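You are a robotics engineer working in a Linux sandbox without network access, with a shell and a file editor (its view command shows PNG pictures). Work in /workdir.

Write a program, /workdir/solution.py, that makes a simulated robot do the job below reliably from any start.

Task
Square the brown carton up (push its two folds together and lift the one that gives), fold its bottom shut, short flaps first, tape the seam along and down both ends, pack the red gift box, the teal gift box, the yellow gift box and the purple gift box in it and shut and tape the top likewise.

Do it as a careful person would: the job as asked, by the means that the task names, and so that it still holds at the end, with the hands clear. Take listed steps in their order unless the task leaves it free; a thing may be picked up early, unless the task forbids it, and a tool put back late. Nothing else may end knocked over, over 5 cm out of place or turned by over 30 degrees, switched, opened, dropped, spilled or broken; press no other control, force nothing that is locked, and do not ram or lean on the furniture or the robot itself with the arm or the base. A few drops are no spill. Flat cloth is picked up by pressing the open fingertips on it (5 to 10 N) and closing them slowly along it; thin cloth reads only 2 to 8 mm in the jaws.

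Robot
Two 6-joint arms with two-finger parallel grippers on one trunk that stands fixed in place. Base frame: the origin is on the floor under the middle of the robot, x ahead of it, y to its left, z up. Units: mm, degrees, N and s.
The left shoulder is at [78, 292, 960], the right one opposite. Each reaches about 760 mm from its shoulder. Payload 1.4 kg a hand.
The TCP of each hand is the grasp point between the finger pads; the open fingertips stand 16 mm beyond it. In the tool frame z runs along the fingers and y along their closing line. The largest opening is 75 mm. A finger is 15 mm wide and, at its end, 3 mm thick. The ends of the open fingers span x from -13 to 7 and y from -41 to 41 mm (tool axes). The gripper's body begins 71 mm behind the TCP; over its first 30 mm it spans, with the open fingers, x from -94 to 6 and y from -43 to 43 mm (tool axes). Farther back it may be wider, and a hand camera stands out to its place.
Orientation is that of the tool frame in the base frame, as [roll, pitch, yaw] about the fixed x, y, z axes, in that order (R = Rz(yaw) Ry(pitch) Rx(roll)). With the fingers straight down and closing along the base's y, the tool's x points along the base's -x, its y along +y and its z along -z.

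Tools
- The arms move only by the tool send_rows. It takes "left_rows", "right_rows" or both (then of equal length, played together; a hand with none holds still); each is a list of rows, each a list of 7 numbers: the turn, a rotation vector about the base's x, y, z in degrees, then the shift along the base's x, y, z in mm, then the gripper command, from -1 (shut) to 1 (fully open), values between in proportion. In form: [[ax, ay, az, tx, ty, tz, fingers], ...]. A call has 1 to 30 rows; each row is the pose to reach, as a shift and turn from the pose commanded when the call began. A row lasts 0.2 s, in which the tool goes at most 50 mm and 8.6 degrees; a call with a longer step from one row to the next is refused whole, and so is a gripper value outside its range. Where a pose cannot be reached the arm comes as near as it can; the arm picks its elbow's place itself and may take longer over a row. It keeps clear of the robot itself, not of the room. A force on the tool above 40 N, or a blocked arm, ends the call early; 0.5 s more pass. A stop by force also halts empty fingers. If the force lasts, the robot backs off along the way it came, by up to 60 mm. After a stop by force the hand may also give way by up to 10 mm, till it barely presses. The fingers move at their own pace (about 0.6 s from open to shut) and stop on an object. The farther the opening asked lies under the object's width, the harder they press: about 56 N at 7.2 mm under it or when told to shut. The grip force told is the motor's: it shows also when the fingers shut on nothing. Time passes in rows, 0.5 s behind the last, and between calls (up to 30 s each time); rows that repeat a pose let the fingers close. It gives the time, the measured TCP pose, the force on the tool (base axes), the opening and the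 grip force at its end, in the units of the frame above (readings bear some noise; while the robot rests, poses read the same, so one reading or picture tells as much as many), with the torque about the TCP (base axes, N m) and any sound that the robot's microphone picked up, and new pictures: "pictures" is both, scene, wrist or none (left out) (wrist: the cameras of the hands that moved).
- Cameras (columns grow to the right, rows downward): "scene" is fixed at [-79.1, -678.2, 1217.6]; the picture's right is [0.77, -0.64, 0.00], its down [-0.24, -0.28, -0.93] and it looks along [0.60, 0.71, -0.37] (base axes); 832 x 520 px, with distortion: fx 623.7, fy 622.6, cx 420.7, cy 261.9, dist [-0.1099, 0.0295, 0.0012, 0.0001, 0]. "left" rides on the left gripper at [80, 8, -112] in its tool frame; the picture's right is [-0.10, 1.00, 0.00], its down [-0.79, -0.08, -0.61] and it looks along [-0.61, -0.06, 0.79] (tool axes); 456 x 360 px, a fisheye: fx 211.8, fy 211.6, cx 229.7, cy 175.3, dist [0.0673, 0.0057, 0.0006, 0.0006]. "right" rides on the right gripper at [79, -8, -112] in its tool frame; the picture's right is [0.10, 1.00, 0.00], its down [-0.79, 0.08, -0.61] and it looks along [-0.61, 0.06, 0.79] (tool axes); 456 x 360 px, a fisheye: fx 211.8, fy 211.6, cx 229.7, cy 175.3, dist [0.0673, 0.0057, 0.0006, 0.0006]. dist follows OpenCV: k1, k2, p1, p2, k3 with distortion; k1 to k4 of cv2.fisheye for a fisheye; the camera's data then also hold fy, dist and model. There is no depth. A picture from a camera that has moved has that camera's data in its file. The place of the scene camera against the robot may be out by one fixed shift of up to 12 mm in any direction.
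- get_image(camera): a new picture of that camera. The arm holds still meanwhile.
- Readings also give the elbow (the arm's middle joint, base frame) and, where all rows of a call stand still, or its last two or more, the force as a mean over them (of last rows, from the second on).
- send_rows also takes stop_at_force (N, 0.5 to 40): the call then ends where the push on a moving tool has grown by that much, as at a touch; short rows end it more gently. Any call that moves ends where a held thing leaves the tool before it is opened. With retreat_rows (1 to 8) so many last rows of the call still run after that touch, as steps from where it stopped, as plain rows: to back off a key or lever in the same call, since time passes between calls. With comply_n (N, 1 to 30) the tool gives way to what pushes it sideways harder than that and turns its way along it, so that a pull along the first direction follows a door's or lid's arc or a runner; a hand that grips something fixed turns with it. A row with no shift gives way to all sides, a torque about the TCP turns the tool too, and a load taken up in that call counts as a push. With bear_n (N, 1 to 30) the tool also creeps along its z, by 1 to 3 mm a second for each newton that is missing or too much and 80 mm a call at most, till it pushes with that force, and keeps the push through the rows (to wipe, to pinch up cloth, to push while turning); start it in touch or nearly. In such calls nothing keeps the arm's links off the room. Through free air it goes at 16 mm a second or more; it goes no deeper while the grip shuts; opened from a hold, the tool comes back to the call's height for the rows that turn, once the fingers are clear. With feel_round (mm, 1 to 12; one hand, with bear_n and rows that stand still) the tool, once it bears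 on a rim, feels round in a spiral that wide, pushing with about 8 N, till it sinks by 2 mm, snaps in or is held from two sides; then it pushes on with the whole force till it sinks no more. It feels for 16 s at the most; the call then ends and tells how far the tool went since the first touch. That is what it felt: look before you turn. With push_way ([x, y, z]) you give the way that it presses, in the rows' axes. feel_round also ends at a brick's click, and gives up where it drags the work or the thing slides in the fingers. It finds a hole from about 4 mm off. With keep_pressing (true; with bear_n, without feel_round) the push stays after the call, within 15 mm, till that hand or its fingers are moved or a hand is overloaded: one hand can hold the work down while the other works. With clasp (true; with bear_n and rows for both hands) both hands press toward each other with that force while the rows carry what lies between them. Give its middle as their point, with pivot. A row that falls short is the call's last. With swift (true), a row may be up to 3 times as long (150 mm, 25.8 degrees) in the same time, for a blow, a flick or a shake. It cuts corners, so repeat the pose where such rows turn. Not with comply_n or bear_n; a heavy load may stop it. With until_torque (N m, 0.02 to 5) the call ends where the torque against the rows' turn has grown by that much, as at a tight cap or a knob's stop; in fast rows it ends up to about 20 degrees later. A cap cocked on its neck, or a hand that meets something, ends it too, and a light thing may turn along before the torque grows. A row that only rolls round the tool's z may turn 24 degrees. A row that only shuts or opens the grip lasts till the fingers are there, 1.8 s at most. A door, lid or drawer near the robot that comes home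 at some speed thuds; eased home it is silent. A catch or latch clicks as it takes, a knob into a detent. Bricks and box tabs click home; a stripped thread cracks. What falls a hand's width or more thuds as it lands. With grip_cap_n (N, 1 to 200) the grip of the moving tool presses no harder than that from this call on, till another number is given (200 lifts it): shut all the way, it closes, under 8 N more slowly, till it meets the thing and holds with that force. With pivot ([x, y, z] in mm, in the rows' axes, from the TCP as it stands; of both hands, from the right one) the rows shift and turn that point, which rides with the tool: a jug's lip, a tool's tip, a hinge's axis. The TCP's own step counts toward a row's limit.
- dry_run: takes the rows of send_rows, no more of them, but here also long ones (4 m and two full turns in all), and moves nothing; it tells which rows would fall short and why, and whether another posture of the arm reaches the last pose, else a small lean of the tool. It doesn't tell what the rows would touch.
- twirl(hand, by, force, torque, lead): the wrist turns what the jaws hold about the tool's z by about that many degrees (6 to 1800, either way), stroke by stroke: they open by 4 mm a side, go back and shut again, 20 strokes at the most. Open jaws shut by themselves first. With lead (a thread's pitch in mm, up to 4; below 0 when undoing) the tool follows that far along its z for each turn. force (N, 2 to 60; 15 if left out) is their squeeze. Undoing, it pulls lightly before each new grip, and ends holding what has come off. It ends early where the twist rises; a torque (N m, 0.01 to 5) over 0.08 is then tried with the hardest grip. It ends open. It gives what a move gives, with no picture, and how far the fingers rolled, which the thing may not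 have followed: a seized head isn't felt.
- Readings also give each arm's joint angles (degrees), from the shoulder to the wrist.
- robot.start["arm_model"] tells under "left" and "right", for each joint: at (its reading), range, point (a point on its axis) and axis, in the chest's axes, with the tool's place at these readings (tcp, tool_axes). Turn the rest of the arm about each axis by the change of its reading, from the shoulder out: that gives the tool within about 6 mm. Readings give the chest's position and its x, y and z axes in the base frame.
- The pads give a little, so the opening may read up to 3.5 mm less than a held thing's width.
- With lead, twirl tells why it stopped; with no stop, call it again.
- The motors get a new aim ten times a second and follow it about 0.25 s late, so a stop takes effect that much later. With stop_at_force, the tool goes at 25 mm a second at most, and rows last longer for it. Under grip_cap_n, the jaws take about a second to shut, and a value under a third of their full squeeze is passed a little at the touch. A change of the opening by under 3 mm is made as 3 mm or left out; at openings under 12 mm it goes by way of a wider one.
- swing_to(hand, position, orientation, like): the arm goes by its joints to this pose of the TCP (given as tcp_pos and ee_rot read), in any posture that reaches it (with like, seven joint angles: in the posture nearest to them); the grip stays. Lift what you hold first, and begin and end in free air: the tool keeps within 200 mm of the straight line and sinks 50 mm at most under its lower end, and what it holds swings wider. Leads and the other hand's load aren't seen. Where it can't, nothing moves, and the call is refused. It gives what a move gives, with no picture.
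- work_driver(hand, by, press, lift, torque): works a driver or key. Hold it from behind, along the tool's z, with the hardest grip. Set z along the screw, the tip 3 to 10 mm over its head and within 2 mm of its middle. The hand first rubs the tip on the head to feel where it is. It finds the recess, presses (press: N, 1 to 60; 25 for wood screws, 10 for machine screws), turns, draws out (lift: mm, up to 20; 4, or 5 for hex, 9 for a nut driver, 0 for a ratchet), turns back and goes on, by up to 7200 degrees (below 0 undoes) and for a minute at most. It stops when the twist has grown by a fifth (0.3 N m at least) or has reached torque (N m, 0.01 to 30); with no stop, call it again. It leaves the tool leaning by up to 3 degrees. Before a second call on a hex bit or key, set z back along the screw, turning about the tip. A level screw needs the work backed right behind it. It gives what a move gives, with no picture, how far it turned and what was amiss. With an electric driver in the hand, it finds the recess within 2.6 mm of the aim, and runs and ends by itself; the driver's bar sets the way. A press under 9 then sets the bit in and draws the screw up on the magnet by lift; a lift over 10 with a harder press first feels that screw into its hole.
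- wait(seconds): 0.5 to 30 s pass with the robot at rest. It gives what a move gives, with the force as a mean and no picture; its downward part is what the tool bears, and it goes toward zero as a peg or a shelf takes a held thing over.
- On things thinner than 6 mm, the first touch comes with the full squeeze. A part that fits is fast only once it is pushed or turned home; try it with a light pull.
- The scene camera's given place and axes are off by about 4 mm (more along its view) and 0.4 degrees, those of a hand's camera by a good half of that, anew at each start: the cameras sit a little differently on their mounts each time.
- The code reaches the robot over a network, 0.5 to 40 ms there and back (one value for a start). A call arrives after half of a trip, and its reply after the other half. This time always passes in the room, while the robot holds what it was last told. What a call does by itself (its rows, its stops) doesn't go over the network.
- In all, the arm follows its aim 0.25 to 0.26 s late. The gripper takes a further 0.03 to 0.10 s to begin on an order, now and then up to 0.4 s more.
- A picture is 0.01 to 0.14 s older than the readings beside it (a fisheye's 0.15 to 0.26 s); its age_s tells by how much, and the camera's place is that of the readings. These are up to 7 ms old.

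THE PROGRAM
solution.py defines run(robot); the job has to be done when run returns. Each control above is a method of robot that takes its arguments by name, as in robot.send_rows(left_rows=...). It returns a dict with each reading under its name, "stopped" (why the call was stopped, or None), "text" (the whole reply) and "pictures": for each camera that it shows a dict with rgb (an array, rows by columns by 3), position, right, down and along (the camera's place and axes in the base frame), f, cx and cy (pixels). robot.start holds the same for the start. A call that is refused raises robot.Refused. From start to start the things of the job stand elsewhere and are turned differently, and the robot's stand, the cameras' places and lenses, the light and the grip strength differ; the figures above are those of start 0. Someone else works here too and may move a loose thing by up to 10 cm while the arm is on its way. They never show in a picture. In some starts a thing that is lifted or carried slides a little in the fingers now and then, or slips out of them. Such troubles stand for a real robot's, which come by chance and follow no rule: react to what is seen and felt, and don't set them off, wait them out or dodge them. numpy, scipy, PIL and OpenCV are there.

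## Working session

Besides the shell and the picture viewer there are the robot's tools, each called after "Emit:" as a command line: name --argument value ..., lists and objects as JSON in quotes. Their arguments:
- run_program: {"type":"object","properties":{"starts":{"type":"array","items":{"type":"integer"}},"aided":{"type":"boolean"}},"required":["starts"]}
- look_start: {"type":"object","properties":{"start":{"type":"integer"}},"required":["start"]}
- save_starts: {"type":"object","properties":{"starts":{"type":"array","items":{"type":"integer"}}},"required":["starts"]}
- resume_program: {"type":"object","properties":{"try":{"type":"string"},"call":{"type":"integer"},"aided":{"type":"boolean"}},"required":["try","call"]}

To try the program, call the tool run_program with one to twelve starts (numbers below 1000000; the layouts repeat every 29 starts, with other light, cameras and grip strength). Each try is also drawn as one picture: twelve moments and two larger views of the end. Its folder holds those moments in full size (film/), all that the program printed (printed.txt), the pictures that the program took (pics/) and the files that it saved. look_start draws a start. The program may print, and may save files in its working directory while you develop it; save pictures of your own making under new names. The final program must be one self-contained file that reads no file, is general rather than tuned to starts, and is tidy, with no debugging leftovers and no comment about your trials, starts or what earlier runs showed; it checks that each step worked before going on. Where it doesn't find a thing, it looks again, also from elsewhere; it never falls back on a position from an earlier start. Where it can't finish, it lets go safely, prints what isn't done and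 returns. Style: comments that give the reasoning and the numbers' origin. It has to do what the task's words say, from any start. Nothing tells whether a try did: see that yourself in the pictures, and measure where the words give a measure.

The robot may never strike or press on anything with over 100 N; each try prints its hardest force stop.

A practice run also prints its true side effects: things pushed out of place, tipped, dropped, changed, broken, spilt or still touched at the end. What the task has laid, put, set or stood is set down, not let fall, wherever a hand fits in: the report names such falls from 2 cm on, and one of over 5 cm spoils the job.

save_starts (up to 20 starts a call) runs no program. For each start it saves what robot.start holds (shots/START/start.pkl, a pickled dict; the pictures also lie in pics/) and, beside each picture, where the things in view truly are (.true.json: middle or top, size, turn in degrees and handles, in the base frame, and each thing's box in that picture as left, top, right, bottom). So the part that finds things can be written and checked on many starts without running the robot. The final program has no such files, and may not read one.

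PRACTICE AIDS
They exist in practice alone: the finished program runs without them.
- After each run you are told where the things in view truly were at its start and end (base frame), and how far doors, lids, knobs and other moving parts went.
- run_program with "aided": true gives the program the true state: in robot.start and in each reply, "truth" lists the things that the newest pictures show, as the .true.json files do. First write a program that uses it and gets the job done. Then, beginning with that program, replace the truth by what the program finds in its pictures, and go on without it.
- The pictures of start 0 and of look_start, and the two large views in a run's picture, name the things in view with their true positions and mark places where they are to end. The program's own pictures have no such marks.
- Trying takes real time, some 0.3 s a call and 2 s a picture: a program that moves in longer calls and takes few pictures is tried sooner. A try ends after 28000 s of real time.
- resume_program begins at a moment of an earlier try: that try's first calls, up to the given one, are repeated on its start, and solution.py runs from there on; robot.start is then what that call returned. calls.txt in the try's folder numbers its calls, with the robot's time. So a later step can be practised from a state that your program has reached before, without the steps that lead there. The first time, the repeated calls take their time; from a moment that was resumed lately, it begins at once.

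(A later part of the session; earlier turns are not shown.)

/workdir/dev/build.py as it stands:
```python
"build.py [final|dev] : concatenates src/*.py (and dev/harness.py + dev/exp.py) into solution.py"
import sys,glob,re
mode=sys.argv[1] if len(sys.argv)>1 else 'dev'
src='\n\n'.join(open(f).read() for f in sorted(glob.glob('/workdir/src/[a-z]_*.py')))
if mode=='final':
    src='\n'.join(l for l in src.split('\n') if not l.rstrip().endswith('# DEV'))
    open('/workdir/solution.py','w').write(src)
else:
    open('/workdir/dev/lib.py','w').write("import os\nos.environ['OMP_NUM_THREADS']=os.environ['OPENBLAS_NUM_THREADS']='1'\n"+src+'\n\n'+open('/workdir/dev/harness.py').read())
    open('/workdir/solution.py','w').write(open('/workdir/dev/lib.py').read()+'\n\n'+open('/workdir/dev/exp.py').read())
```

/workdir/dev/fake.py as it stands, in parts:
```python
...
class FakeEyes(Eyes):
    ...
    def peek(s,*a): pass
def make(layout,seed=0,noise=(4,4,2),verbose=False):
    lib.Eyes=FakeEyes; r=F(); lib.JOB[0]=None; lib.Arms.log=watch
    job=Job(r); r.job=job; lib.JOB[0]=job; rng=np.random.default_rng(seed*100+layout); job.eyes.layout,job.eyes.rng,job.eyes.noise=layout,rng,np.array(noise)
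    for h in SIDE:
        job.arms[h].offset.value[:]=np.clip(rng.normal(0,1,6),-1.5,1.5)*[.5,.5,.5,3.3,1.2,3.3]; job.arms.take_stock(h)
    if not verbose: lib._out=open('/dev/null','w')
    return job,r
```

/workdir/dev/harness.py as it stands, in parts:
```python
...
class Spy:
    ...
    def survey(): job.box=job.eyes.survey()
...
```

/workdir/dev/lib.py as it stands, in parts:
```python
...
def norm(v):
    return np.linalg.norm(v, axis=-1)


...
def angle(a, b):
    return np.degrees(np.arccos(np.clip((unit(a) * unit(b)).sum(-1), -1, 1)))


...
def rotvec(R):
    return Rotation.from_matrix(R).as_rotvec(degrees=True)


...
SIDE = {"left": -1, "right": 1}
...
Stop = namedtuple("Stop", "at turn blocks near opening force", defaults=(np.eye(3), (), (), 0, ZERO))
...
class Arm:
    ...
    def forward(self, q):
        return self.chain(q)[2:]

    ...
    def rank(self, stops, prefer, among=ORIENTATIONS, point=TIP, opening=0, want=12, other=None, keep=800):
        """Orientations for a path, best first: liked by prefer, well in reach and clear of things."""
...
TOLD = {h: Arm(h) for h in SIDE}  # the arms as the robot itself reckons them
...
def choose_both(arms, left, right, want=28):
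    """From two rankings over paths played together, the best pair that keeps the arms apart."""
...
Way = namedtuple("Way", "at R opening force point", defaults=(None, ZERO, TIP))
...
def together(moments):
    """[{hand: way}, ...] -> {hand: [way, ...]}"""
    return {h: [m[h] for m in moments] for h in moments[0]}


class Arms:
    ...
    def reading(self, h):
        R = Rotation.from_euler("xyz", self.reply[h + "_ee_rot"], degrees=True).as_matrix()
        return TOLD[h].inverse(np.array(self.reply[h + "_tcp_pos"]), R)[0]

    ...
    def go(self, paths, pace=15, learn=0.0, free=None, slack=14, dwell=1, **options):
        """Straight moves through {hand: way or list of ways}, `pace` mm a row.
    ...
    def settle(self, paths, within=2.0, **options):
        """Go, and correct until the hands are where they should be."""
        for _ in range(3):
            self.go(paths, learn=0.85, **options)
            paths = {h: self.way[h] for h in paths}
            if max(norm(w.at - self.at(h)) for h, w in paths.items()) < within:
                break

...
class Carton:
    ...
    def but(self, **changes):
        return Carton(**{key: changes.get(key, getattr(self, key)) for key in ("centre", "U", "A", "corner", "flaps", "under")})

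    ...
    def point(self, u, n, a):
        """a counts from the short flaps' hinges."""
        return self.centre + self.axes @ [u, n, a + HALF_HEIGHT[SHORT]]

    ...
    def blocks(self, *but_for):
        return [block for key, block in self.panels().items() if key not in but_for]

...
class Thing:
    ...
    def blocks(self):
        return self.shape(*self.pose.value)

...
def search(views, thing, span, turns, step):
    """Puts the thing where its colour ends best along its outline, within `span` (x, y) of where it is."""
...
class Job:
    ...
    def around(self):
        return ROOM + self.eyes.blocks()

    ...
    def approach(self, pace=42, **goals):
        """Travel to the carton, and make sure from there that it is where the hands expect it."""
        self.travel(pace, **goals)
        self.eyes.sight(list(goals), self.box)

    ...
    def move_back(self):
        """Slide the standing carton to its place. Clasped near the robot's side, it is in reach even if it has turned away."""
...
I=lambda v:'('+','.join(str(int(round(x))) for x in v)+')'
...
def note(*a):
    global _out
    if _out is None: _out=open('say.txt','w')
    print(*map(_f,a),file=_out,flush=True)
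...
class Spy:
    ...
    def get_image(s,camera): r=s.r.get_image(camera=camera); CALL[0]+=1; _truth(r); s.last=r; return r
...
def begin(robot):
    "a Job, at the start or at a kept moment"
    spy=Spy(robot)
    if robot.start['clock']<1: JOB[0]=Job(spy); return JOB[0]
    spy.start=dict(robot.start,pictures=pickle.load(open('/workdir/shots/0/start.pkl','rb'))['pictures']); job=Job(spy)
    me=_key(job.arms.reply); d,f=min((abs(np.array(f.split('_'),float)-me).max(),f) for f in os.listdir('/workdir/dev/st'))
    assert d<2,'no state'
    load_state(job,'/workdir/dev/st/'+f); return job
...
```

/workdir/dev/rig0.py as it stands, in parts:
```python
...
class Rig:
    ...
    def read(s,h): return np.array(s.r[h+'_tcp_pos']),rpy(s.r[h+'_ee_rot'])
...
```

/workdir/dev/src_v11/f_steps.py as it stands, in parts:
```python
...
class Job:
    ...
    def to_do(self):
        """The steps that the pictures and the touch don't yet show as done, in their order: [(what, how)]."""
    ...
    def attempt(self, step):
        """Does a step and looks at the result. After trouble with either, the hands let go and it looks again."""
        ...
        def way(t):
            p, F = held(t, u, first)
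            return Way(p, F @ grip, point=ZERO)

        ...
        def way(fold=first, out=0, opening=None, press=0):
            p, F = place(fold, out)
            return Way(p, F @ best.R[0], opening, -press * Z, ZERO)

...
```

Emit:
resume_program --try "107_start331" --call 328

```text
start 331: the program ran to its end; ended at 779 s after 12 calls; force stops 0; side effects: none; picture: runs/111_start331/film.png
truly, at the start (base frame, mm): brown carton middle [403.0, -191.0, 742.0], turned -79.0 degrees; red gift box middle [380.0, 2.0, 786.0], turned 3.0 degrees; brown carton inside top [359.0, -200.0, 818.0], turned -79.0 degrees; teal gift box middle [480.0, 2.0, 786.0], turned -4.0 degrees; yellow gift box middle [380.0, 102.0, 786.0], turned -2.0 degrees; purple gift box middle [480.0, 102.0, 786.0], turned 5.0 degrees; brown carton left bottom flap middle [313.0, -173.0, 748.0], turned to 0.0 degrees (shut 90.0, open 0.0); brown carton front bottom flap middle [316.0, -208.0, 742.0], turned to 0.0 degrees (shut 90.0, open 0.0); brown carton left wall middle [396.0, -157.0, 748.0], turned to 2.0 degrees (shut 90.0, open 0.0); brown carton back bottom flap middle [345.0, -355.0, 751.0], turned to 0.0 degrees (shut 90.0, open 0.0); brown carton back wall middle [432.0, -338.0, 751.0], turned to 178.0 degrees (shut 90.0, open 0.0); brown carton left top flap middle [480.0, -140.0, 748.0], turned to 0.0 degrees (shut 90.0, open 0.0); brown carton front top flap middle [490.0, -174.0, 742.0], turned to 0.0 degrees (shut 90.0, open 0.0); brown carton right bottom flap middle [355.0, -389.0, 744.0], turned to -0.0 degrees (shut 90.0, open 0.0); brown carton right wall middle [439.0, -373.0, 744.0], turned to 2.0 degrees (shut 90.0, open 0.0);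 gift board middle [430.0, 52.0, 744.0], turned 0.0 degrees
truly, at the end (base frame, mm): brown carton middle [315.0, -265.0, 878.0], turned -61.0 degrees; red gift box middle [379.0, 4.0, 786.0], turned 0.0 degrees; brown carton inside top [385.0, -226.0, 917.0], turned -61.0 degrees; teal gift box middle [480.0, 3.0, 786.0], turned -3.0 degrees; yellow gift box middle [380.0, 102.0, 786.0], turned -2.0 degrees; purple gift box middle [480.0, 102.0, 786.0], turned 5.0 degrees; brown carton right bottom flap middle [422.0, -292.0, 919.0], turned to 90.0 degrees (shut 90.0, open 0.0); brown carton left bottom flap middle [350.0, -163.0, 916.0], turned to 93.7 degrees (shut 90.0, open 0.0); brown carton left wall middle [329.0, -131.0, 872.0], turned to 88.8 degrees (shut 90.0, open 0.0); brown carton right wall middle [437.0, -327.0, 872.0], turned to 88.8 degrees (shut 90.0, open 0.0); brown carton back bottom flap middle [421.0, -210.0, 919.0], turned to 90.3 degrees (shut 90.0, open 0.0); brown carton front bottom flap middle [352.0, -245.0, 925.0], turned to 90.3 degrees (shut 90.0, open 0.0); brown carton left top flap middle [323.0, -134.0, 787.0], turned to -1.0 degrees (shut 90.0, open 0.0); brown carton back wall middle [451.0, -194.0, 866.0], turned to 91.2 degrees (shut 90.0, open 0.0); brown carton right top flap middle [431.0, -331.0, 787.0], turned to -0.2 degrees (shut 90.0, open 0.0); brown carton back top flap middle [444.0, -197.0, 778.0], turned to 1.1 degrees (shut 90.0, open 0.0)
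truly, parts that move: brown carton left bottom flap turns from 90 (shut) to 0 (open) degrees: 0 at the start, 0 to 93.8 on the way, 93.7 at the end; brown carton front bottom flap turns from 90 (shut) to 0 (open) degrees: 0 at the start, 0 to 90.3 on the way, 90.3 at the end; brown carton left wall turns from 90 (shut) to 0 (open) degrees: 2 at the start, 2 to 88.8 on the way, 88.8 at the end; brown carton back bottom flap turns from 90 (shut) to 0 (open) degrees: 0 at the start, 0 to 90.3 on the way, 90.3 at the end; brown carton back wall turns from 90 (shut) to 0 (open) degrees: 178 at the start, 91.2 to 178 on the way, 91.2 at the end; brown carton left top flap turns from 90 (shut) to 0 (open) degrees: 0 at the start, -1 to 0 on the way, -1 at the end; brown carton front top flap turns from 90 (shut) to 0 (open) degrees: 0 at the start, 0 to 0.8 on the way, 0.8 at the end; brown carton right bottom flap turns from 90 (shut) to 0 (open) degrees: -0 at the start, -0 to 90 on the way, 90 at the end
left 0 -1 every row is in reach
left 0 1 every row is in reach
left 1 -1 every row is in reach
left 1 1 every row is in reach
left 2 -1 every row is in reach
left 2 1 every row is in reach
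left 3 -1 every row is in reach
left 3 1 every row is in reach
left 4 -1 every row is in reach
left 4 1 every row is in reach
left 5 -1 every row is in reach
left 5 1 every row is in reach
```

```bash
cd /workdir; cp dev/final_v2.py solution.py
```

```text
(no output)
```

```bash
cd /workdir; grep -n "def begin" -B14 -A22 dev/harness.py | cut -c1-230; grep -n "KEPT\|^== " runs/103_start302/say.txt | tail -22; sed -n '1440,1442p;1530,1548p' runs/103_start302/say.txt | cut -c1-150 | head -0; grep -n "== move it back" -A14 runs/103_start311/say.txt | cut -c1-170; grep -n "self.moves" src/f_steps.py
```

```text
78-        return o
79-    if isinstance(v,dict): return {k:dec(x,arms) for k,x in v.items()}
80-    if isinstance(v,list): return [dec(x,arms) for x in v]
81-    return v
82-def _key(r): return np.array([r['clock'],*r['right_tcp_pos'],*r['left_tcp_pos']])
83-def keep(job,tag=''):
84-    if FAKE: return
85-    job.arms.wait(.5); note('=== KEPT',tag,'at call',CALL[0])
86-    a={k:v for k,v in job.arms.__dict__.items() if k not in('robot','reply','_last','model')}; e={k:v for k,v in job.eyes.__dict__.items() if k not in('robot','arms','views')}
87-    j={k:v for k,v in job.__dict__.items() if k not in('arms','eyes')}; m={h:(job.arms[h].offset.value,job.arms[h].mounting.value) for h in SIDE}
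88-    for f in ('/workdir/dev/st/'+'_'.join(map(str,_key(job.arms.reply))),'state.pkl'): pickle.dump((enc(a),enc(e),enc(j),CALL[0],TRUTH,m),open(f,'wb'))
89-def load_state(job,f):
90-    a,e,j,CALL[0],T,m=pickle.load(open(f,'rb')); job.arms.__dict__.update(dec(a)); job.eyes.__dict__.update(dec(e,job.arms)); job.__dict__.update(dec(j)); TRUTH.update(T); JOB[0]=job
91-    for h in SIDE: job.arms[h].offset.value[:],job.arms[h].mounting.value[:]=m[h]
92:def begin(robot):
93-    "a Job, at the start or at a kept moment"
94-    spy=Spy(robot)
95-    if robot.start['clock']<1: JOB[0]=Job(spy); return JOB[0]
96-    spy.start=dict(robot.start,pictures=pickle.load(open('/workdir/shots/0/start.pkl','rb'))['pictures']); job=Job(spy)
97-    me=_key(job.arms.reply); d,f=min((abs(np.array(f.split('_'),float)-me).max(),f) for f in os.listdir('/workdir/dev/st'))
98-    assert d<2,'no state'
99-    load_state(job,'/workdir/dev/st/'+f); return job
100-FAKE=False
101-def why(arm,stops,R,point,opening,cost):
102-    note('why',arm.hand,float(cost),R.T[[0,2]].round(2).tolist())
103-    for k,s in enumerate(stops):
104-        q,m=arm.inverse(s.at-s.turn@R@point,s.turn@R); b=arm.body(q,opening); c=[clearance(b[TIPS:],[x]) for x in s.blocks]+[60]
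105-        note('  ',k,I(s.at),I(q),f'm{m:.0f}',f'c{min(c):.0f}@{np.argmin(c)}',f'n{clearance(b[FINGERS:],s.near):.0f}')
106-WHY=[False]
107-
108-def draw(name='/workdir/dev/z.png',cols=4,k=1,V=None,things=None):
109-    if FAKE: return
110-    V,things,edges=V or LAST[0],things or LAST[1],LAST[2]; ims=[]
111-    for v in V:
112-        im=cv2.resize(np.clip(v.image*165*(.6+.4*v.usable[...,None]),0,255).astype(np.uint8),None,fx=k,fy=k,interpolation=cv2.INTER_CUBIC)
113-        for t in things:
114-            b=t.blocks(); i,l,_,_=outline(v,b,[x for u in things if u is not t for x in u.blocks()])
1136:== fold the top's short flaps
1199:=== KEPT fold the top's short flaps at call 738
1200:== fold the top's short flaps
1264:=== KEPT fold the top's short flaps at call 776
1265:== fold the top's short flaps
1330:=== KEPT fold the top's short flaps at call 814
1331:== fold the top's short flaps
1394:=== KEPT fold the top's short flaps at call 852
1395:== move it back to its place
1423:=== KEPT move it back to its place at call 876
1424:== move it back to its place
1452:=== KEPT move it back to its place at call 899
1453:== fold the top's short flaps
1516:=== KEPT fold the top's short flaps at call 937
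1517:== move it back to its place
1546:=== KEPT move it back to its place at call 961
1547:== fold the top's short flaps
1610:=== KEPT fold the top's short flaps at call 999
1611:== fold the top's short flaps
1654:=== KEPT fold the top's short flaps at call 1024
1655:== fold the top's short flaps
1729:=== KEPT fold the top's short flaps at call 1069
1332:== move it back to its place
1333-both [5.27 0 0 254.35] 12.6 6.4 0.0 0.0 [[0.42 0.38 -0.82] [-0.05 -0.9 -0.44]] [[-0.41 -0.27 -0.87] [0.28 0.87 -0.4]]
1334-travel {'right': (2914, 0), 'left': (908, 33)}
1335-815 1467s l(-153,-47,-12) e(0,3,3) F(1,-1,-1) o0 r(155,-52,-15) e(1,-2,0) F(-1,0,0) o0  
1336-sight [-0.8  2.8  1.5] [-0.4 -0.8  2.6] 72 82
1337-818 1468s l(-135,-47,-28) e(-2,3,2) F(2,-1,-1) o0 r(134,-52,-34) e(1,-2,-4) F(0,0,1) o0  
1338-819 1469s l(-134,-50,-31) e(0,0,-1) F(1,-1,-1) o0 r(133,-51,-31) e(0,-1,-1) F(0,0,1) o0  
1339-820 1471s l(-116,-50,-29) e(1,0,1) F(2,-1,-1) o0 r(118,-50,-29) e(2,0,1) F(-1,-1,1) o0  
1340-821 1473s l(-115,-51,-29) e(1,-1,1) F(6,0,-1) o0 r(118,-49,-29) e(2,1,1) F(-5,0,1) o0  
1341-      (503,-188,792)y-54 BBF=90 BTF=90 FTF=90 LTF=90 RTF=91 RW=88 t90
1342-823 1475s l(-132,-48,-29) e(6,-5,1) F(3,1,1) o0 r(101,-41,-29) e(6,1,1) F(-5,0,0) o0  
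1343-      (496,-170,792)y-52 BBF=90 BTF=90 FTF=90 LTF=90 RTF=91 RW=88 t90
1344-825 1476s l(-154,-40,-29) e(5,-4,1) F(3,1,1) o0 r(79,-32,-29) e(5,1,1) F(-5,0,0) o0  
1345-      (490,-147,792)y-52 BBF=90 BTF=90 FTF=90 LTF=90 RTF=91 RW=88 t90
1346-827 1479s l(-186,-37,-33) e(1,-1,-3) F(-1,1,1) o0 r(99,-33,-29) e(-2,0,1) F(0,0,0) o0  
114:        self.moves = 0  # how often it has been moved back there
129:        astray = box.upright and self.strips < 2 and self.moves < 3 and apart(box.centre, box.yaw, self.berth.centre, self.berth.yaw) > 30
925:        self.moves += 1
```

```bash
cd /workdir; cat > dev/exp.py <<'EOF'
def spied(job,robot):
    arms=job.arms; real=robot.send_rows; fmt=lambda v:'['+' '.join(f'{x:.1f}' for x in v)+']'
    def spy(**k):
        q0={h:arms.reading(h) for h in SIDE}; r=real(**k); arms.reply=r
        for h in SIDE:
            if h+'_rows' in k:
                q=arms.reading(h); (p,R),(a,S)=TOLD[h].forward(q),TOLD[h].forward(arms.sent[h])
                note('   D',h[0],len(k[h+'_rows']),'row',fmt(k[h+'_rows'][-1][:6]),'q',I(q),'dq',fmt(q-q0[h]),'lag',fmt(arms.sent[h]-q),I(a-p),f'{norm(rotvec(S@R.T)):.0f}','F',I(r[h+'_ft_force']),str(r['stopped'])[:60])
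        return r
    class R_:
        Refused=robot.Refused
        def __getattr__(s,n): return spy if n=='send_rows' else getattr(robot,n)
    arms.robot=R_()
def run(robot):
    job=begin(robot); spied(job,robot)
    try: job.move_back()
    except Trouble as t: note('GIVE UP',t); job.eyes.peek('scene','right','left'); [robot.get_image(camera=c) for c in ('scene','left','right')]
EOF
python3 dev/build.py
```

```text
(no output)
```

Emit:
resume_program --try "103_start302" --call 852 --aided true

```text
start 302: the program ran to its end; ended at 1371 s after 13 calls; force stops 0; side effects: gift teal was dropped, not set down; gift purple was dropped, not set down; gift red was dropped, not set down; gift yellow was dropped, not set down; red gift box was let fall 6 cm into its place; teal gift box was let fall 19 cm into its place; picture: runs/112_start302/film.png
truly, at the start (base frame, mm): brown carton middle [403.0, -191.0, 742.0], turned -79.0 degrees; red gift box middle [380.0, 2.0, 786.0], turned 3.0 degrees; brown carton inside top [359.0, -200.0, 818.0], turned -79.0 degrees; teal gift box middle [480.0, 2.0, 786.0], turned -4.0 degrees; yellow gift box middle [380.0, 102.0, 786.0], turned -2.0 degrees; purple gift box middle [480.0, 102.0, 786.0], turned 5.0 degrees; brown carton left bottom flap middle [313.0, -173.0, 748.0], turned to 0.0 degrees (shut 90.0, open 0.0); brown carton front bottom flap middle [316.0, -208.0, 742.0], turned to 0.0 degrees (shut 90.0, open 0.0); brown carton left wall middle [396.0, -157.0, 748.0], turned to 2.0 degrees (shut 90.0, open 0.0); gift board middle [430.0, 52.0, 744.0], turned 0.0 degrees; brown carton left top flap middle [480.0, -140.0, 748.0], turned to 0.0 degrees (shut 90.0, open 0.0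); brown carton front top flap middle [490.0, -174.0, 742.0], turned to 0.0 degrees (shut 90.0, open 0.0); brown carton back bottom flap middle [345.0, -355.0, 751.0], turned to 0.0 degrees (shut 90.0, open 0.0); brown carton back wall middle [432.0, -338.0, 751.0], turned to 178.0 degrees (shut 90.0, open 0.0); brown carton right bottom flap middle [356.0, -389.0, 744.0], turned to -0.0 degrees (shut 90.0, open 0.0); brown carton right wall middle [439.0, -373.0, 744.0], turned to 2.0 degrees (shut 90.0, open 0.0)
truly, at the end (base frame, mm): brown carton left wall middle [450.0, -145.0, 792.0], turned to 89.2 degrees (shut 90.0, open 0.0); brown carton right wall middle [588.0, -321.0, 792.0], turned to 89.2 degrees (shut 90.0, open 0.0); brown carton left top flap middle [471.0, -171.0, 858.0], turned to 59.9 degrees (shut 90.0, open 0.0); brown carton right top flap middle [565.0, -293.0, 851.0], turned to 72.0 degrees (shut 90.0, open 0.0); brown carton back wall middle [459.0, -281.0, 792.0], turned to 90.8 degrees (shut 90.0, open 0.0); brown carton back top flap middle [459.0, -281.0, 881.0], turned to 0.3 degrees (shut 90.0, open 0.0); brown carton back bottom flap middle [489.0, -258.0, 742.0], turned to 90.0 degrees (shut 90.0, open 0.0); red tape gun middle [499.0, -543.0, 777.0], turned 31.0 degrees; tape board middle [497.0, -535.0, 744.0], turned -81.0 degrees; brown carton front top flap middle [579.0, -185.0, 881.0], turned to 0.1 degrees (shut 90.0, open 0.0); gift board middle [430.0, 52.0, 744.0], turned 0.0 degrees; carton leaflet middle [815.0, -302.0, 873.0], turned -98.0 degrees; yellow t-shirt middle [732.0, -769.0, 771.0], its own corners (two of the hem, then the upper outer ends) [[743.0, -801.0, 749.0], [750.0, -775.0, 741.0], [818.0,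 -710.0, 741.0], [632.0, -796.0, 742.0]], the middle of its top edge [715.0, -725.0, 742.0], 21% lying open
truly, parts that move: brown carton left bottom flap turns from 90 (shut) to 0 (open) degrees: 0 at the start, -1.2 to 156.2 on the way, 89.7 at the end; brown carton front bottom flap turns from 90 (shut) to 0 (open) degrees: 0 at the start, -1.4 to 90.3 on the way, 90 at the end; brown carton left wall turns from 90 (shut) to 0 (open) degrees: 2 at the start, 2 to 135 on the way, 89.2 at the end; brown carton left top flap turns from 90 (shut) to 0 (open) degrees: 0 at the start, -0.5 to 100.9 on the way, 59.9 at the end; brown carton front top flap turns from 90 (shut) to 0 (open) degrees: 0 at the start, -11.9 to 11.6 on the way, 0.1 at the end; brown carton back bottom flap turns from 90 (shut) to 0 (open) degrees: 0 at the start, -13.6 to 90.4 on the way, 90 at the end; brown carton back wall turns from 90 (shut) to 0 (open) degrees: 178 at the start, 45 to 178 on the way, 90.8 at the end; brown carton right bottom flap turns from 90 (shut) to 0 (open) degrees: -0 at the start, -5.4 to 146 on the way, 89.7 at the end
```

```bash
cd /workdir; cp dev/final_v2.py solution.py; grep "   D\|GIVE" runs/112*/say.txt | cut -c1-240
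```

```text
   D l 21 row [-44.0 -26.2 35.9 121.2 -392.5 -133.7] q (58,34,109,-17,109,90) dq [41.0 45.8 -0.0 -93.1 22.1 72.4] lag [0.0 0.5 -0.4 0.4 0.1 -0.0] (0,0,-3) 0 F (0,-1,1) None
   D r 21 row [50.0 -39.6 7.0 339.3 -293.8 -173.5] q (-26,72,38,56,28,-26) dq [-63.9 64.8 -53.1 -26.2 -60.2 -64.4] lag [-0.3 0.5 0.4 -0.0 -0.5 -0.8] (-2,-1,-5) 0 F (1,-2,1) None
   D l 3 row [-0.0 -0.1 0.0 14.2 -16.6 -16.4] q (58,40,103,-17,109,90) dq [-0.3 6.0 -5.9 -0.3 -0.1 -0.2] lag [-0.0 0.4 -0.4 0.5 -0.1 -0.1] (0,0,-3) 1 F (-1,1,-1) None
   D r 3 row [0.0 0.0 0.0 -13.4 15.9 -16.9] q (-25,67,55,44,28,-25) dq [0.4 -5.6 17.0 -11.9 -0.1 1.0] lag [0.2 -0.5 0.6 -0.4 -0.2 0.1] (0,3,2) 0 F (2,-3,-1) None
   D l 2 row [0.4 0.2 -0.1 0.1 -0.0 -2.3] q (58,41,102,-17,109,90) dq [-0.1 0.5 -0.3 0.4 -0.1 -0.2] lag [0.0 0.2 -0.4 0.6 -0.1 -0.1] (0,0,-2) 1 F (-2,1,1) None
   D r 2 row [0.1 -0.2 0.3 0.2 3.3 1.5] q (-25,66,56,44,28,-25) dq [0.5 -0.5 0.9 -0.6 -0.2 0.2] lag [0.1 -0.4 0.3 -0.2 -0.2 0.0] (0,1,2) 0 F (7,-6,-2) None
   D l 6 row [-1.4 -0.8 0.2 13.7 -16.6 8.4] q (58,43,97,-13,109,90) dq [-0.1 2.5 -5.4 3.6 -0.1 -0.2] lag [-0.2 0.3 -0.7 -1.5 -0.2 0.0] (5,-5,7) 2 F (-1,2,0) None
   D r 6 row [1.1 1.1 0.3 -14.5 16.9 -0.0] q (-25,61,66,36,28,-23) dq [0.5 -4.7 9.8 -7.4 -0.1 1.2] lag [0.6 -0.3 0.1 2.1 -0.5 0.6] (-5,9,3) 3 F (3,-2,-1) None
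   D l 10 row [-5.2 -2.8 0.7 9.9 -9.9 26.7] q (57,43,97,-13,109,89) dq [-0.1 -0.1 -0.1 0.0 -0.0 -0.4] lag [-0.2 -0.3 -1.0 -6.2 0.0 1.2] (13,-16,33) 8 F (-4,6,0) None
   D r 10 row [4.0 4.9 1.0 -12.5 17.6 0.0] q (-24,62,64,39,28,-24) dq [0.2 0.2 -1.2 2.4 0.4 -0.1] lag [1.4 0.4 0.8 4.8 -2.6 1.4] (-16,25,1) 8 F (1,-2,-1) None
   D l 6 row [0.1 -0.4 -2.0 -20.1 15.0 -0.6] q (58,40,105,-18,108,88) dq [0.4 -3.2 7.8 -5.1 -0.7 -0.8] lag [-0.1 -1.1 -0.9 -5.4 -0.4 0.8] (10,-17,37) 8 F (0,1,0) stopped in row 6 (left hand): the arm was blocked; the comma
   D r 6 row [0.0 0.1 -1.7 -26.7 10.7 -0.7] q (-25,54,80,25,30,-21) dq [-0.2 -7.8 15.8 -13.4 1.5 2.8] lag [1.5 0.1 1.5 6.6 -3.7 2.1] (-24,31,2) 11 F (0,0,0) stopped in row 6 (left hand): the arm was blocked; the comma
GIVE UP a move was cut short: stopped in row 6 (left hand): the arm was blocked; the commanded pose is now the measured one
```

```bash
cd /workdir; python3 - <<'EOF'
s=open('dev/exp.py').read(); s=s[:s.index('def run(robot)')]
s=s.replace("""note('   D',h[0],len(k[h+'_rows']),'row',fmt(k[h+'_rows'][-1][:6]),'q',I(q),'dq',fmt(q-q0[h]),'lag',fmt(arms.sent[h]-q),I(a-p),f'{norm(rotvec(S@R.T)):.0f}','F',I(r[h+'_ft_force']),str(r['stopped'])[:60])""",
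"""p0=TOLD[h].forward(q0[h])[0]; note('   D',h[0],len(k[h+'_rows']),'row',I(k[h+'_rows'][-1][3:6]),'moved',I(p-p0),'lag',I(a-p),f'd0 {norm(a-p0):.0f} d1 {norm(a-p):.0f} {norm(rotvec(S@R.T)):.0f}deg',str(r['stopped'] or '')[11:28])""")
s+='''
def run(robot):
    job=begin(robot); arms=job.arms; box=job.box; self=job; axle0=box.point(0,-50,-30)
    def ranking(h):
        s=SIDE[h]; stops=[Stop(axle0+box.U*(d+s*(113.5+out)),np.eye(3),self.around()+box.but(centre=box.centre+d*box.U).blocks()) for d,out in((0,30),(-40,3),(-40,30))]
        return arms[h].rank(stops,lambda G:(angle(G[...,2],-s*box.U)-45)**2/100,want=12)
    chosen,_=choose_both(arms,**{h:ranking(h) for h in SIDE})
    def ways(d,out=3,push=4.5,up=0):
        return {h:Way(axle0+box.axes@d+box.U*s*(113.5+out)+up*Z,chosen[h],0,-s*box.U*push) for h,s in SIDE.items()}
    now=np.zeros(3)
    self.approach(**ways(now,40,0,15)); arms.settle(ways(now,20,0))
    arms.go(ways(now,push=1),pace=5,learn=.5,free={h:box.U for h in SIDE}); arms.go(ways(now),pace=4,dwell=2); spied(job,robot)
    for d,push,pace,dwell in [(d,*v) for v in((4.5,9,1),(4.5,9,0),(4.5,3,1),(3.5,9,1),(6,9,1)) for d in((-25,0,0),(25,0,0))]+[(d,4.5,9,1) for d in((-12,0,0),(12,0,0),(-45,0,0),(45,0,0),(0,-25,0),(0,25,0))]:
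        note('slide',d,push,pace,dwell); d=np.array(d,float)
        try:
            arms.robot,spy=robot,arms.robot; arms.go(ways(now,push=push),pace=6); arms.robot=spy
            arms.go(together([ways(now+d*f,push=push) for f in np.linspace(0,1,6)[1:]]),pace=pace,dwell=dwell)
        except Trouble as t: arms.robot=spy
        now=now+d
'''
open('dev/exp.py','w').write(s)
EOF
python3 dev/build.py
```

```text
(no output)
```

Emit:
resume_program --try "103_start302" --call 852

```text
start 302: the program ran to its end; ended at 1451 s after 61 calls; force stops 0; side effects: gift teal was dropped, not set down; gift purple was dropped, not set down; gift red was dropped, not set down; gift yellow was dropped, not set down; red gift box was let fall 6 cm into its place; teal gift box was let fall 19 cm into its place; picture: runs/113_start302/film.png
truly, at the start (base frame, mm): brown carton middle [403.0, -191.0, 742.0], turned -79.0 degrees; red gift box middle [380.0, 2.0, 786.0], turned 3.0 degrees; brown carton inside top [359.0, -200.0, 818.0], turned -79.0 degrees; teal gift box middle [480.0, 2.0, 786.0], turned -4.0 degrees; yellow gift box middle [380.0, 102.0, 786.0], turned -2.0 degrees; purple gift box middle [480.0, 102.0, 786.0], turned 5.0 degrees; brown carton left bottom flap middle [313.0, -173.0, 748.0], turned to 0.0 degrees (shut 90.0, open 0.0); brown carton front bottom flap middle [316.0, -208.0, 742.0], turned to 0.0 degrees (shut 90.0, open 0.0); brown carton left wall middle [396.0, -157.0, 748.0], turned to 2.0 degrees (shut 90.0, open 0.0); gift board middle [430.0, 52.0, 744.0], turned 0.0 degrees; brown carton left top flap middle [480.0, -140.0, 748.0], turned to 0.0 degrees (shut 90.0, open 0.0); brown carton front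 top flap middle [490.0, -174.0, 742.0], turned to 0.0 degrees (shut 90.0, open 0.0); brown carton back bottom flap middle [345.0, -355.0, 751.0], turned to 0.0 degrees (shut 90.0, open 0.0); brown carton back wall middle [432.0, -338.0, 751.0], turned to 178.0 degrees (shut 90.0, open 0.0); brown carton right bottom flap middle [356.0, -389.0, 744.0], turned to -0.0 degrees (shut 90.0, open 0.0); brown carton right wall middle [439.0, -373.0, 744.0], turned to 2.0 degrees (shut 90.0, open 0.0)
truly, at the end (base frame, mm): brown carton left wall middle [444.0, -170.0, 793.0], turned to 89.2 degrees (shut 90.0, open 0.0); brown carton right wall middle [589.0, -340.0, 793.0], turned to 89.2 degrees (shut 90.0, open 0.0); brown carton left top flap middle [466.0, -195.0, 859.0], turned to 59.6 degrees (shut 90.0, open 0.0); brown carton right top flap middle [565.0, -313.0, 851.0], turned to 71.6 degrees (shut 90.0, open 0.0); brown carton back wall middle [459.0, -306.0, 793.0], turned to 90.8 degrees (shut 90.0, open 0.0); brown carton back top flap middle [459.0, -305.0, 882.0], turned to 0.3 degrees (shut 90.0, open 0.0); red tape gun middle [499.0, -543.0, 777.0], turned 31.0 degrees; brown carton back bottom flap middle [488.0, -281.0, 742.0], turned to 89.9 degrees (shut 90.0, open 0.0); tape board middle [497.0, -535.0, 744.0], turned -81.0 degrees; brown carton front top flap middle [574.0, -204.0, 881.0], turned to 0.1 degrees (shut 90.0, open 0.0); gift board middle [430.0, 52.0, 744.0], turned 0.0 degrees; carton leaflet middle [815.0, -302.0, 873.0], turned -98.0 degrees; yellow t-shirt middle [732.0, -769.0, 771.0], its own corners (two of the hem, then the upper outer ends) [[743.0, -801.0, 749.0], [750.0, -775.0, 741.0], [818.0, -710.0, 741.0], [632.0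, -796.0, 742.0]], the middle of its top edge [715.0, -725.0, 742.0], 21% lying open
truly, parts that move: brown carton left bottom flap turns from 90 (shut) to 0 (open) degrees: 0 at the start, 0 to 0 on the way, 0 at the end; brown carton front bottom flap turns from 90 (shut) to 0 (open) degrees: 0 at the start, 0 to 0 on the way, 0 at the end; brown carton left wall turns from 90 (shut) to 0 (open) degrees: 2 at the start, 2 to 89.2 on the way, 89.2 at the end; brown carton left top flap turns from 90 (shut) to 0 (open) degrees: 0 at the start, 0 to 60 on the way, 59.6 at the end; brown carton front top flap turns from 90 (shut) to 0 (open) degrees: 0 at the start, 0 to 0.1 on the way, 0.1 at the end; brown carton back bottom flap turns from 90 (shut) to 0 (open) degrees: 0 at the start, 0 to 90 on the way, 89.9 at the end; brown carton back wall turns from 90 (shut) to 0 (open) degrees: 178 at the start, 90.8 to 178 on the way, 90.8 at the end; brown carton right bottom flap turns from 90 (shut) to 0 (open) degrees: -0 at the start, -0 to -0 on the way, -0 at the end
```

```bash
cd /workdir; cp dev/final_v2.py solution.py; grep "^slide\|   D\|GIVE" runs/113*/say.txt | cut -c1-140 | paste - - - | sed 's/  */ /g'
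```

```text
slide [-25 0 0] 4.5 9 1	 D l 6 row (-16,19,-1) moved (-15,18,-5) lag (12,-15,38) d0 33 d1 43 8deg row 6 (left hand)	 D r 6 row (-17,19,-1) moved (-10,11,-1) lag (-23,33,2) d0 55 d1 40 10deg row 6 (left hand)
slide [25 0 0] 4.5 9 1	slide [-25 0 0] 4.5 9 0	 D l 5 row (-16,19,-1) moved (-14,17,-5) lag (13,-16,38) d0 33 d1 43 8deg row 5 (left hand)
 D r 5 row (-17,19,0) moved (-11,9,-1) lag (-22,30,0) d0 52 d1 37 10deg row 5 (left hand)	slide [25 0 0] 4.5 9 0	slide [-25 0 0] 4.5 3 1
slide [25 0 0] 4.5 3 1	slide [-25 0 0] 3.5 9 1	slide [25 0 0] 3.5 9 1
slide [-25 0 0] 6 9 1	 D l 6 row (-16,18,-1) moved (-14,18,-6) lag (17,-21,50) d0 45 d1 57 11deg row 6 (left hand)	 D r 6 row (-18,19,0) moved (-12,9,-1) lag (-27,37,1) d0 60 d1 46 12deg row 6 (left hand)
slide [25 0 0] 6 9 1	slide [-12 0 0] 4.5 9 1	 D l 6 row (-8,9,-1) moved (-7,7,-5) lag (15,-15,39) d0 36 d1 45 8deg row 6 (left hand)
 D r 6 row (-8,9,0) moved (-3,0,-1) lag (-22,28,0) d0 38 d1 36 10deg row 6 (left hand)	slide [12 0 0] 4.5 9 1	slide [-45 0 0] 4.5 9 1
 D l 11 row (-29,33,-2) moved (-25,35,-5) lag (12,-18,39) d0 40 d1 44 8deg row 11 (left hand	 D r 11 row (-31,34,-1) moved (-26,24,-1) lag (-22,30,2) d0 72 d1 38 10deg row 11 (left hand	slide [45 0 0] 4.5 9 1
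slide [0 -25 0] 4.5 9 1	 D l 6 row (-20,-17,0) moved (-16,-13,-4) lag (13,-21,41) d0 50 d1 48 9deg row 6 (left hand)	 D r 6 row (-19,-17,0) moved (-13,-20,0) lag (-21,22,0) d0 34 d1 31 9deg row 6 (left hand)
slide [0 25 0] 4.5 9 1		
```

```bash
cd /workdir; grep -v "^      \|   D\|^CUT" runs/113*/say.txt | sed -n 8,62p | sed 's/; the commanded.*//; s/stopped in //; s/ o0//g' | cut -c1-170
```

```text
859 1367s l(-121,-50,-33) e(-4,0,-3) F(7,0,-1) r(120,-51,-30) e(4,-1,0) F(-5,0,0)  
slide [-25 0 0] 4.5 9 1
860 1368s l(-121,-50,-33) e(-4,0,-3) F(7,0,-1) r(120,-51,-30) e(4,-1,0) F(-5,0,0)  
861 1370s l(-144,-49,-38) e(-3,1,-8) F(4,0,2) r(106,-52,-31) e(14,-2,-1) F(-6,0,0) row 6 (left hand): the arm was blocked (hand on something outside)
862 1371s l(-154,-54,-25) e(0,-1,0) F(0,0,0) r(105,-66,-24) e(-1,-1,0) F(0,1,0)  
863 1372s  
slide [25 0 0] 4.5 9 1
864 1375s l(-145,-47,-38) e(-4,3,-8) F(3,0,2) r(103,-52,-33) e(12,-2,-3) F(-6,0,0) row 9 (left hand): the arm was blocked (hand on something outside)
865 1375s l(-155,-52,-26) e(0,-1,0) F(0,0,0) r(103,-66,-26) e(-1,0,0) F(0,0,0)  
866 1376s  
slide [-25 0 0] 4.5 9 0
867 1379s l(-123,-51,-34) e(-6,-1,-4) F(7,0,-1) r(118,-50,-31) e(2,0,-1) F(-5,-1,1)  
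868 1381s l(-145,-50,-38) e(-3,0,-8) F(4,0,2) r(105,-52,-31) e(13,-2,-1) F(-6,0,0) row 5 (left hand): the arm was blocked
869 1382s l(-154,-53,-25) e(0,0,0) F(-1,0,0) r(104,-66,-24) e(-1,-1,0) F(0,0,0)  
870 1383s  
slide [25 0 0] 4.5 9 0
871 1386s l(-145,-49,-38) e(-4,1,-8) F(3,0,2) r(104,-53,-32) e(13,-3,-2) F(-6,1,0) row 9 (left hand): the arm was blocked
872 1386s l(-155,-54,-26) e(0,-1,0) F(0,0,0) r(103,-66,-25) e(-1,-1,0) F(0,0,0)  
873 1387s  
slide [-25 0 0] 4.5 3 1
874 1390s l(-127,-54,-40) e(-11,-4,-10) F(8,0,-1) r(122,-50,-31) e(6,0,-1) F(-6,-1,1) row 12 (left hand): the arm was blocked (hand on something outside)
875 1391s l(-136,-57,-27) e(0,-1,0) F(0,0,0) r(122,-63,-24) e(-1,0,0) F(0,0,0)  
876 1392s  
slide [25 0 0] 4.5 3 1
877 1395s l(-146,-49,-40) e(-5,1,-10) F(3,0,2) r(103,-53,-34) e(12,-3,-4) F(-6,-1,0) row 11 (left hand): the arm was blocked
878 1396s l(-156,-54,-28) e(0,-1,0) F(0,0,0) r(103,-66,-27) e(-1,0,0) F(0,0,0)  
879 1396s  
slide [-25 0 0] 3.5 9 1
880 1400s l(-126,-53,-39) e(-10,-3,-9) F(6,0,-1) r(122,-50,-31) e(5,0,-1) F(-5,-1,1) row 11 (left hand): the arm was blocked (hand on something outside)
881 1400s l(-136,-57,-27) e(0,-1,0) F(0,0,0) r(122,-63,-24) e(-1,0,0) F(0,0,0)  
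882 1401s  
slide [25 0 0] 3.5 9 1
883 1404s l(-145,-49,-38) e(-3,1,-8) F(1,0,2) r(103,-54,-33) e(11,-4,-3) F(-5,0,0) row 10 (left hand): the arm was blocked (hand on something outside)
884 1405s l(-154,-52,-26) e(0,0,0) F(0,0,0) r(103,-68,-26) e(0,-1,0) F(0,0,0)  
885 1406s  
slide [-25 0 0] 6 9 1
886 1409s l(-124,-51,-34) e(-7,-1,-4) F(9,0,-2) r(118,-50,-31) e(2,0,-1) F(-6,-1,0)  
887 1411s l(-147,-49,-39) e(-5,1,-9) F(6,0,2) r(105,-53,-32) e(13,-3,-2) F(-8,0,0) L46/12 row 6 (left hand): the arm was blocked
888 1412s l(-155,-54,-25) e(1,-1,1) F(-1,0,0) r(103,-67,-25) e(-1,-1,0) F(0,0,0)  
889 1412s r(106,-68,-25) e(2,-2,-1) F(0,0,0)  
slide [25 0 0] 6 9 1
890 1416s l(-147,-49,-40) e(-6,1,-10) F(6,0,2) L58/11 r(104,-53,-33) e(12,-3,-3) F(-8,0,0) L45/12 row 11 (left hand): the arm was blocked
891 1416s l(-156,-54,-27) e(0,-2,0) F(0,0,0) r(103,-67,-26) e(-1,-1,0) F(0,1,0)  
892 1417s  
slide [-12 0 0] 4.5 9 1
893 1420s l(-123,-52,-35) e(-7,-2,-5) F(7,0,-1) r(118,-49,-31) e(1,1,-1) F(-5,-1,1)  
894 1422s l(-133,-53,-39) e(-5,-3,-9) F(4,0,1) r(116,-51,-31) e(12,-1,-1) F(-6,0,0) row 6 (left hand): the arm was blocked (hand on something outside)
895 1423s l(-143,-57,-27) e(0,-1,0) F(0,0,0) r(116,-65,-24) e(-1,-1,0) F(0,1,0)  
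896 1424s  
slide [12 0 0] 4.5 9 1
897 1426s l(-134,-53,-39) e(-6,-3,-9) F(4,0,1) r(115,-52,-33) e(11,-2,-3) F(-6,-1,1) row 9 (left hand): the arm was blocked
898 1427s l(-143,-57,-27) e(0,-2,0) F(0,0,0) r(114,-66,-26) e(-1,-1,0) F(0,1,0)  
899 1428s r(116,-66,-27) e(1,-1,-1) F(0,0,0)  
slide [-45 0 0] 4.5 9 1
900 1430s l(-123,-52,-35) e(-6,-2,-5) F(7,0,-1) r(119,-49,-32) e(2,1,-2) F(-5,0,1)  
```

```bash
cd /workdir/dev; grep -n "self.clasp(" ../src/f_steps.py; grep -n "def plan" -A22 fake.py harness.py plan.py | cut -c1-200 | head -40; cat > t49.py <<'EOF'
import sys; sys.path.insert(0,'/workdir/dev')
from fake import *
def one(i,seed=0):
    job,r=make(i,seed); out={}; cur=['']; real=r.send_rows
    def spy(**k):
        res=real(**k)
        for h in SIDE:
            if h+'_rows' in k:
                d=norm(r.p[h][0]-res[h+'_tcp_pos']); f=norm(job.arms.way[h].force)
                if f>0 and d>out.get((cur[0],h[0]),(0,0))[0]: out[cur[0],h[0]]=(d,f)
        return res
    r.send_rows=spy
    job.box=job.eyes.survey(); tries=Counter()
    try:
        while steps:=job.to_do():
            what,how=steps[0]; tries[what]+=1; cur[0]=what
            if tries[what]>4 or what.startswith('pack'): break
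            job.attempt(how)
    except Trouble as t: return f'{i} ** {t}'
    return f'{i:2d} '+' '.join(f'{k[0][:3]+k[0][-5:]}:{k[1]}{v[0]:.0f}/{v[1]:.0f}' for k,v in out.items())
if __name__=='__main__':
    from multiprocessing import Pool
    with Pool(2) as p:
        for s in p.imap(one,eval(sys.argv[1])): print(s,flush=True)
EOF
time python3 t49.py "[12,26]"
```

```text
926:        self.clasp(state, (0, 0.5, 1))
949:        self.clasp(state, (0, 28, turned, 90))
harness.py:150:def plan(job,catch=False):
harness.py-151-    def survey(): job.box=job.eyes.survey()
harness.py-152-    if job.box is None: yield 'survey',survey
harness.py-153-    tries=Counter()
harness.py-154-    while steps:=job.to_do():
harness.py-155-        what,how=steps[0]; n=next(v for k,v in SHORTS.items() if what.startswith(k)); 
harness.py-156-        if n=='open' and job.box.corner>4.5: n='open2'
harness.py-157-        tries[n]+=1
harness.py-158-        def f():
harness.py-159-            if tries[n]>(5 if catch else 3): raise Trouble('too many tries')
harness.py-160-            if catch: return job.attempt(how)
harness.py-161-            job.maybe=[]; how(); job.look()
harness.py-162-        yield n,f
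harness.py-163-
harness.py-164-
harness.py-165-def missed(h,d,slack):
harness.py-166-    if FAKE: return
harness.py-167-    f=sys._getframe(2)
harness.py-168-    if f.f_code.co_name=='settle': f=f.f_back
harness.py-169-    open('miss.txt','a').write(f"{f.f_code.co_name}+{f.f_lineno-f.f_code.co_firstlineno} {h} {slack} {d:.1f}\n")
harness.py-170-
harness.py-171-
harness.py-172-def guard(s,tracks,first):
12 opearton:l58/9 opearton:r24/6 squit up:l33/6 squit up:r31/6 folflaps:l50/5 folflaps:r31/5 fol flap:l54/5 fol flap:l57/5 tapottom:r52/7 tapottom:l85/15 tip over:l32/4 tip over:r22/4
26 opearton:l59/9 opearton:r27/6 squit up:l36/6 squit up:r30/6 folflaps:l44/5 folflaps:r29/5 fol flap:l49/5 fol flap:l46/5 tapottom:r52/7 tapottom:l85/17 tip over:l32/4 tip over:r20/4
real	1m11.624s
user	2m3.829s
sys	0m0.520s
```

```bash
cd /workdir; sed -n 100,172p src/f_steps.py; grep -n "berth" src/f_steps.py | cut -c1-170
```

```text
def flap_frame(box, sign, u, fold, out=PINCH_AT):
    hinge, outward, _ = box.flap(LONG, sign, fold)
    return hinge + box.U * u + outward * out, np.array([box.U, np.cross(outward, box.U), outward]).T


class Job:
    def __init__(self, robot):
        self.arms = Arms(robot)
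        self.eyes = Eyes(robot, self.arms)
        self.box = None  # the carton as last seen, or as a step should have left it
        self.maybe = []  # what else may have become of it in that step
        self.berth = None  # where it is to stand
        self.moves = 0  # how often it has been moved back there
        self.strips = 0  # seams taped
        self.laid = False  # whether another strip has been heard, but not yet seen
        self.tied = False  # whether the tape joins the gun to the carton
        self.filled = {}  # {gift: slot}
        self.carried = {}  # {hand: (name, the place it came from, grip)}
        self.home = None  # where the gun lay before it was touched

    # -------- what comes next

    def to_do(self):
        """The steps that the pictures and the touch don't yet show as done, in their order: [(what, how)]."""
        box, taped = self.box, self.strips > 0
        braced = taped or min(box.flaps[:2]) > 75  # it can't be sheared any more
        near, far = (fold > 35 for fold in box.flaps[2:])  # then the two fingertips that hold them for the tape reach round both edges
        astray = box.upright and self.strips < 2 and self.moves < 3 and apart(box.centre, box.yaw, self.berth.centre, self.berth.yaw) > 30
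        gun = self.eyes.places.get("gun")
        steps = [("open the flat carton", self.open_up, taped or box.upright or box.corner > 45),
                 ("stand it on its end", self.stand_up, taped or box.upright),
                 ("square it up", self.pull_square, braced or box.corner > 84 and not astray),
                 ("move it back to its place", self.move_back, not astray),
                 ("fold the bottom's short flaps", self.fold_bottom_short, braced),
                 ("fold the bottom's far flap", partial(self.fold_long, 1), taped or far),
                 ("fold the bottom's near flap", partial(self.fold_long, -1), taped or near),
                 ("tape the bottom", self.tape, taped),
                 ("tip the carton over", self.tip_over, box.sealed),
                 ("stand it on its bottom", self.stand_up, box.sealed and box.upright),
                 *[(f"pack the {name} gift box", partial(self.pack, name), name in self.filled) for name in GIFTS],
                 ("fold the top's short flaps", self.fold_top, box.sealed and (far or min(box.flaps[:2]) > 75)),
                 ("fold the top's far flap", partial(self.fold_long, 1), box.sealed and far),
                 ("fold the top's near flap", partial(self.fold_long, -1), box.sealed and near),
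                 ("tape the top", self.tape, self.strips > 1),
                 ("put the tape gun back", self.return_gun, not self.home or gun and apart(*gun[:2], *self.home[:2]) < 25)]
        return [(what, how) for what, how, done in steps if not done]

    def attempt(self, step):
        """Does a step and looks at the result. After trouble with either, the hands let go and it looks again."""
        self.maybe = []
        for action in step, *[self.let_go] * 4:
            try:
                action()
                return self.look()
            except Trouble as trouble:
                print("Trouble:", trouble)
                note('TROUBLE', trouble); self.eyes.peek('scene', 'right', 'left')  # DEV
        raise Trouble("the trouble lasts")

    def let_go(self):
        """Stop pushing, back off, and put back what the hands still carry."""
        arms = self.arms
        for h in [h for h in self.carried if arms.lost(h)]:
            name, place, _ = self.carried.pop(h)
            below = arms.pose(h)[0] + arms.pose(h)[1] @ arms.held[h].centre
            arms.held[h], self.eyes.places[name] = NOTHING, self.eyes.ground(place._replace(foot=below))
            self.eyes.missing.add(name)
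        arms.relax()
        arms.go({h: Way(*arms.pose(h), point=ZERO) for h in SIDE})
        gripping = [h for h in SIDE if h not in self.carried and arms.opening[h] == 0 and arms.width(h) > 1.5]
        if gripping:
113:        self.berth = None  # where it is to stand
129:        astray = box.upright and self.strips < 2 and self.moves < 3 and apart(box.centre, box.yaw, self.berth.centre, self.berth.yaw) > 30
387:        goal = self.berth = Carton.standing(*self.work_spot(box.sealed), box.corner, box.sealed)
445:        goal = self.berth.but(corner=90)
921:            spin = yawed(f * (self.berth.yaw - box.yaw))
922:            carton = box.but(centre=between(box.centre, self.berth.centre, f), U=spin @ box.U)
```

```bash
cd /workdir; python3 - <<'EOF'
# real tip-overs: the left hand's miss and estimated push at the end of each stage
import glob,re
rows={}
for f in sorted(glob.glob('runs/*/say.txt')):
    d=f.split('/')[1]
    if int(d[:3])<96 or int(d[:3])>104: continue
    L=open(f).read().split('\n'); 
    for i,l in enumerate(L):
        if l.startswith('== tip the carton'):
            part=[x for x in L[i:i+26] if re.match(r'\d+ \d+s l\(',x)]; both=[x for x in L[i:i+4] if x.startswith('both')]
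            k=next((j for j,x in enumerate(part) if int(re.search(r'l\((-?\d+),(-?\d+)',x)[2])>-28),None)
            if k and both: rows.setdefault(int(d.split('start')[1])%29,[]).append(re.search(r'e\(.*?\) F\(.*?\)',part[k])[0]+' z'+re.findall(r'\[\[.*?\] \[(.*?)\]\]',both[0])[0])
for k in sorted(rows): print(k,' | '.join(rows[k][:3]))
EOF
```

```text
0 e(-4,1,-4) F(5,-1,1) z0.66 -0.37 -0.65
1 e(-4,-3,-7) F(4,-1,1) z0.73 -0.29 -0.63
2 e(-4,1,-8) F(4,-1,1) z0.73 -0.29 -0.63
3 e(-5,-5,-7) F(4,0,2) z0.73 -0.29 -0.63
4 e(-5,2,-10) F(4,-1,1) z0.85 -0.24 -0.47
10 e(-4,-2,-6) F(4,-1,1) z0.73 -0.29 -0.63
11 e(-3,-1,-9) F(4,-1,2) z0.58 -0.51 -0.64
12 e(-6,-2,-8) F(5,-1,1) z0.58 -0.44 -0.68
13 e(-6,-3,-8) F(5,-1,1) z0.73 -0.29 -0.63
14 e(-4,1,-6) F(5,-1,0) z0.73 -0.29 -0.63
15 e(-2,0,-2) F(4,-1,0) z0.66 -0.37 -0.65
16 e(-6,-3,-7) F(4,-1,2) z0.73 -0.29 -0.63
17 e(-6,-3,-7) F(5,-1,0) z0.66 -0.37 -0.65
18 e(-3,6,-13) F(2,-2,2) z0.96 -0.12 -0.24
19 e(-4,-2,-6) F(4,-1,1) z0.66 -0.37 -0.65
20 e(-4,1,-6) F(5,-1,0) z0.73 -0.29 -0.63
21 e(-5,-2,-7) F(4,-1,1) z0.73 -0.29 -0.63
22 e(1,1,-2) F(4,-1,1) z0.73 -0.29 -0.63
23 e(-6,-3,-12) F(3,-1,2) z0.58 -0.51 -0.64
24 e(-5,2,-11) F(4,-1,2) z0.58 -0.44 -0.68
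25 e(-5,-5,-6) F(4,-1,1) z0.73 -0.29 -0.63
26 e(-3,-2,-7) F(4,-1,1) z0.73 -0.29 -0.63
27 e(-4,-2,-6) F(4,-1,1) z0.73 -0.29 -0.63
28 e(-3,-1,-5) F(5,-1,0) z0.66 -0.37 -0.65
```

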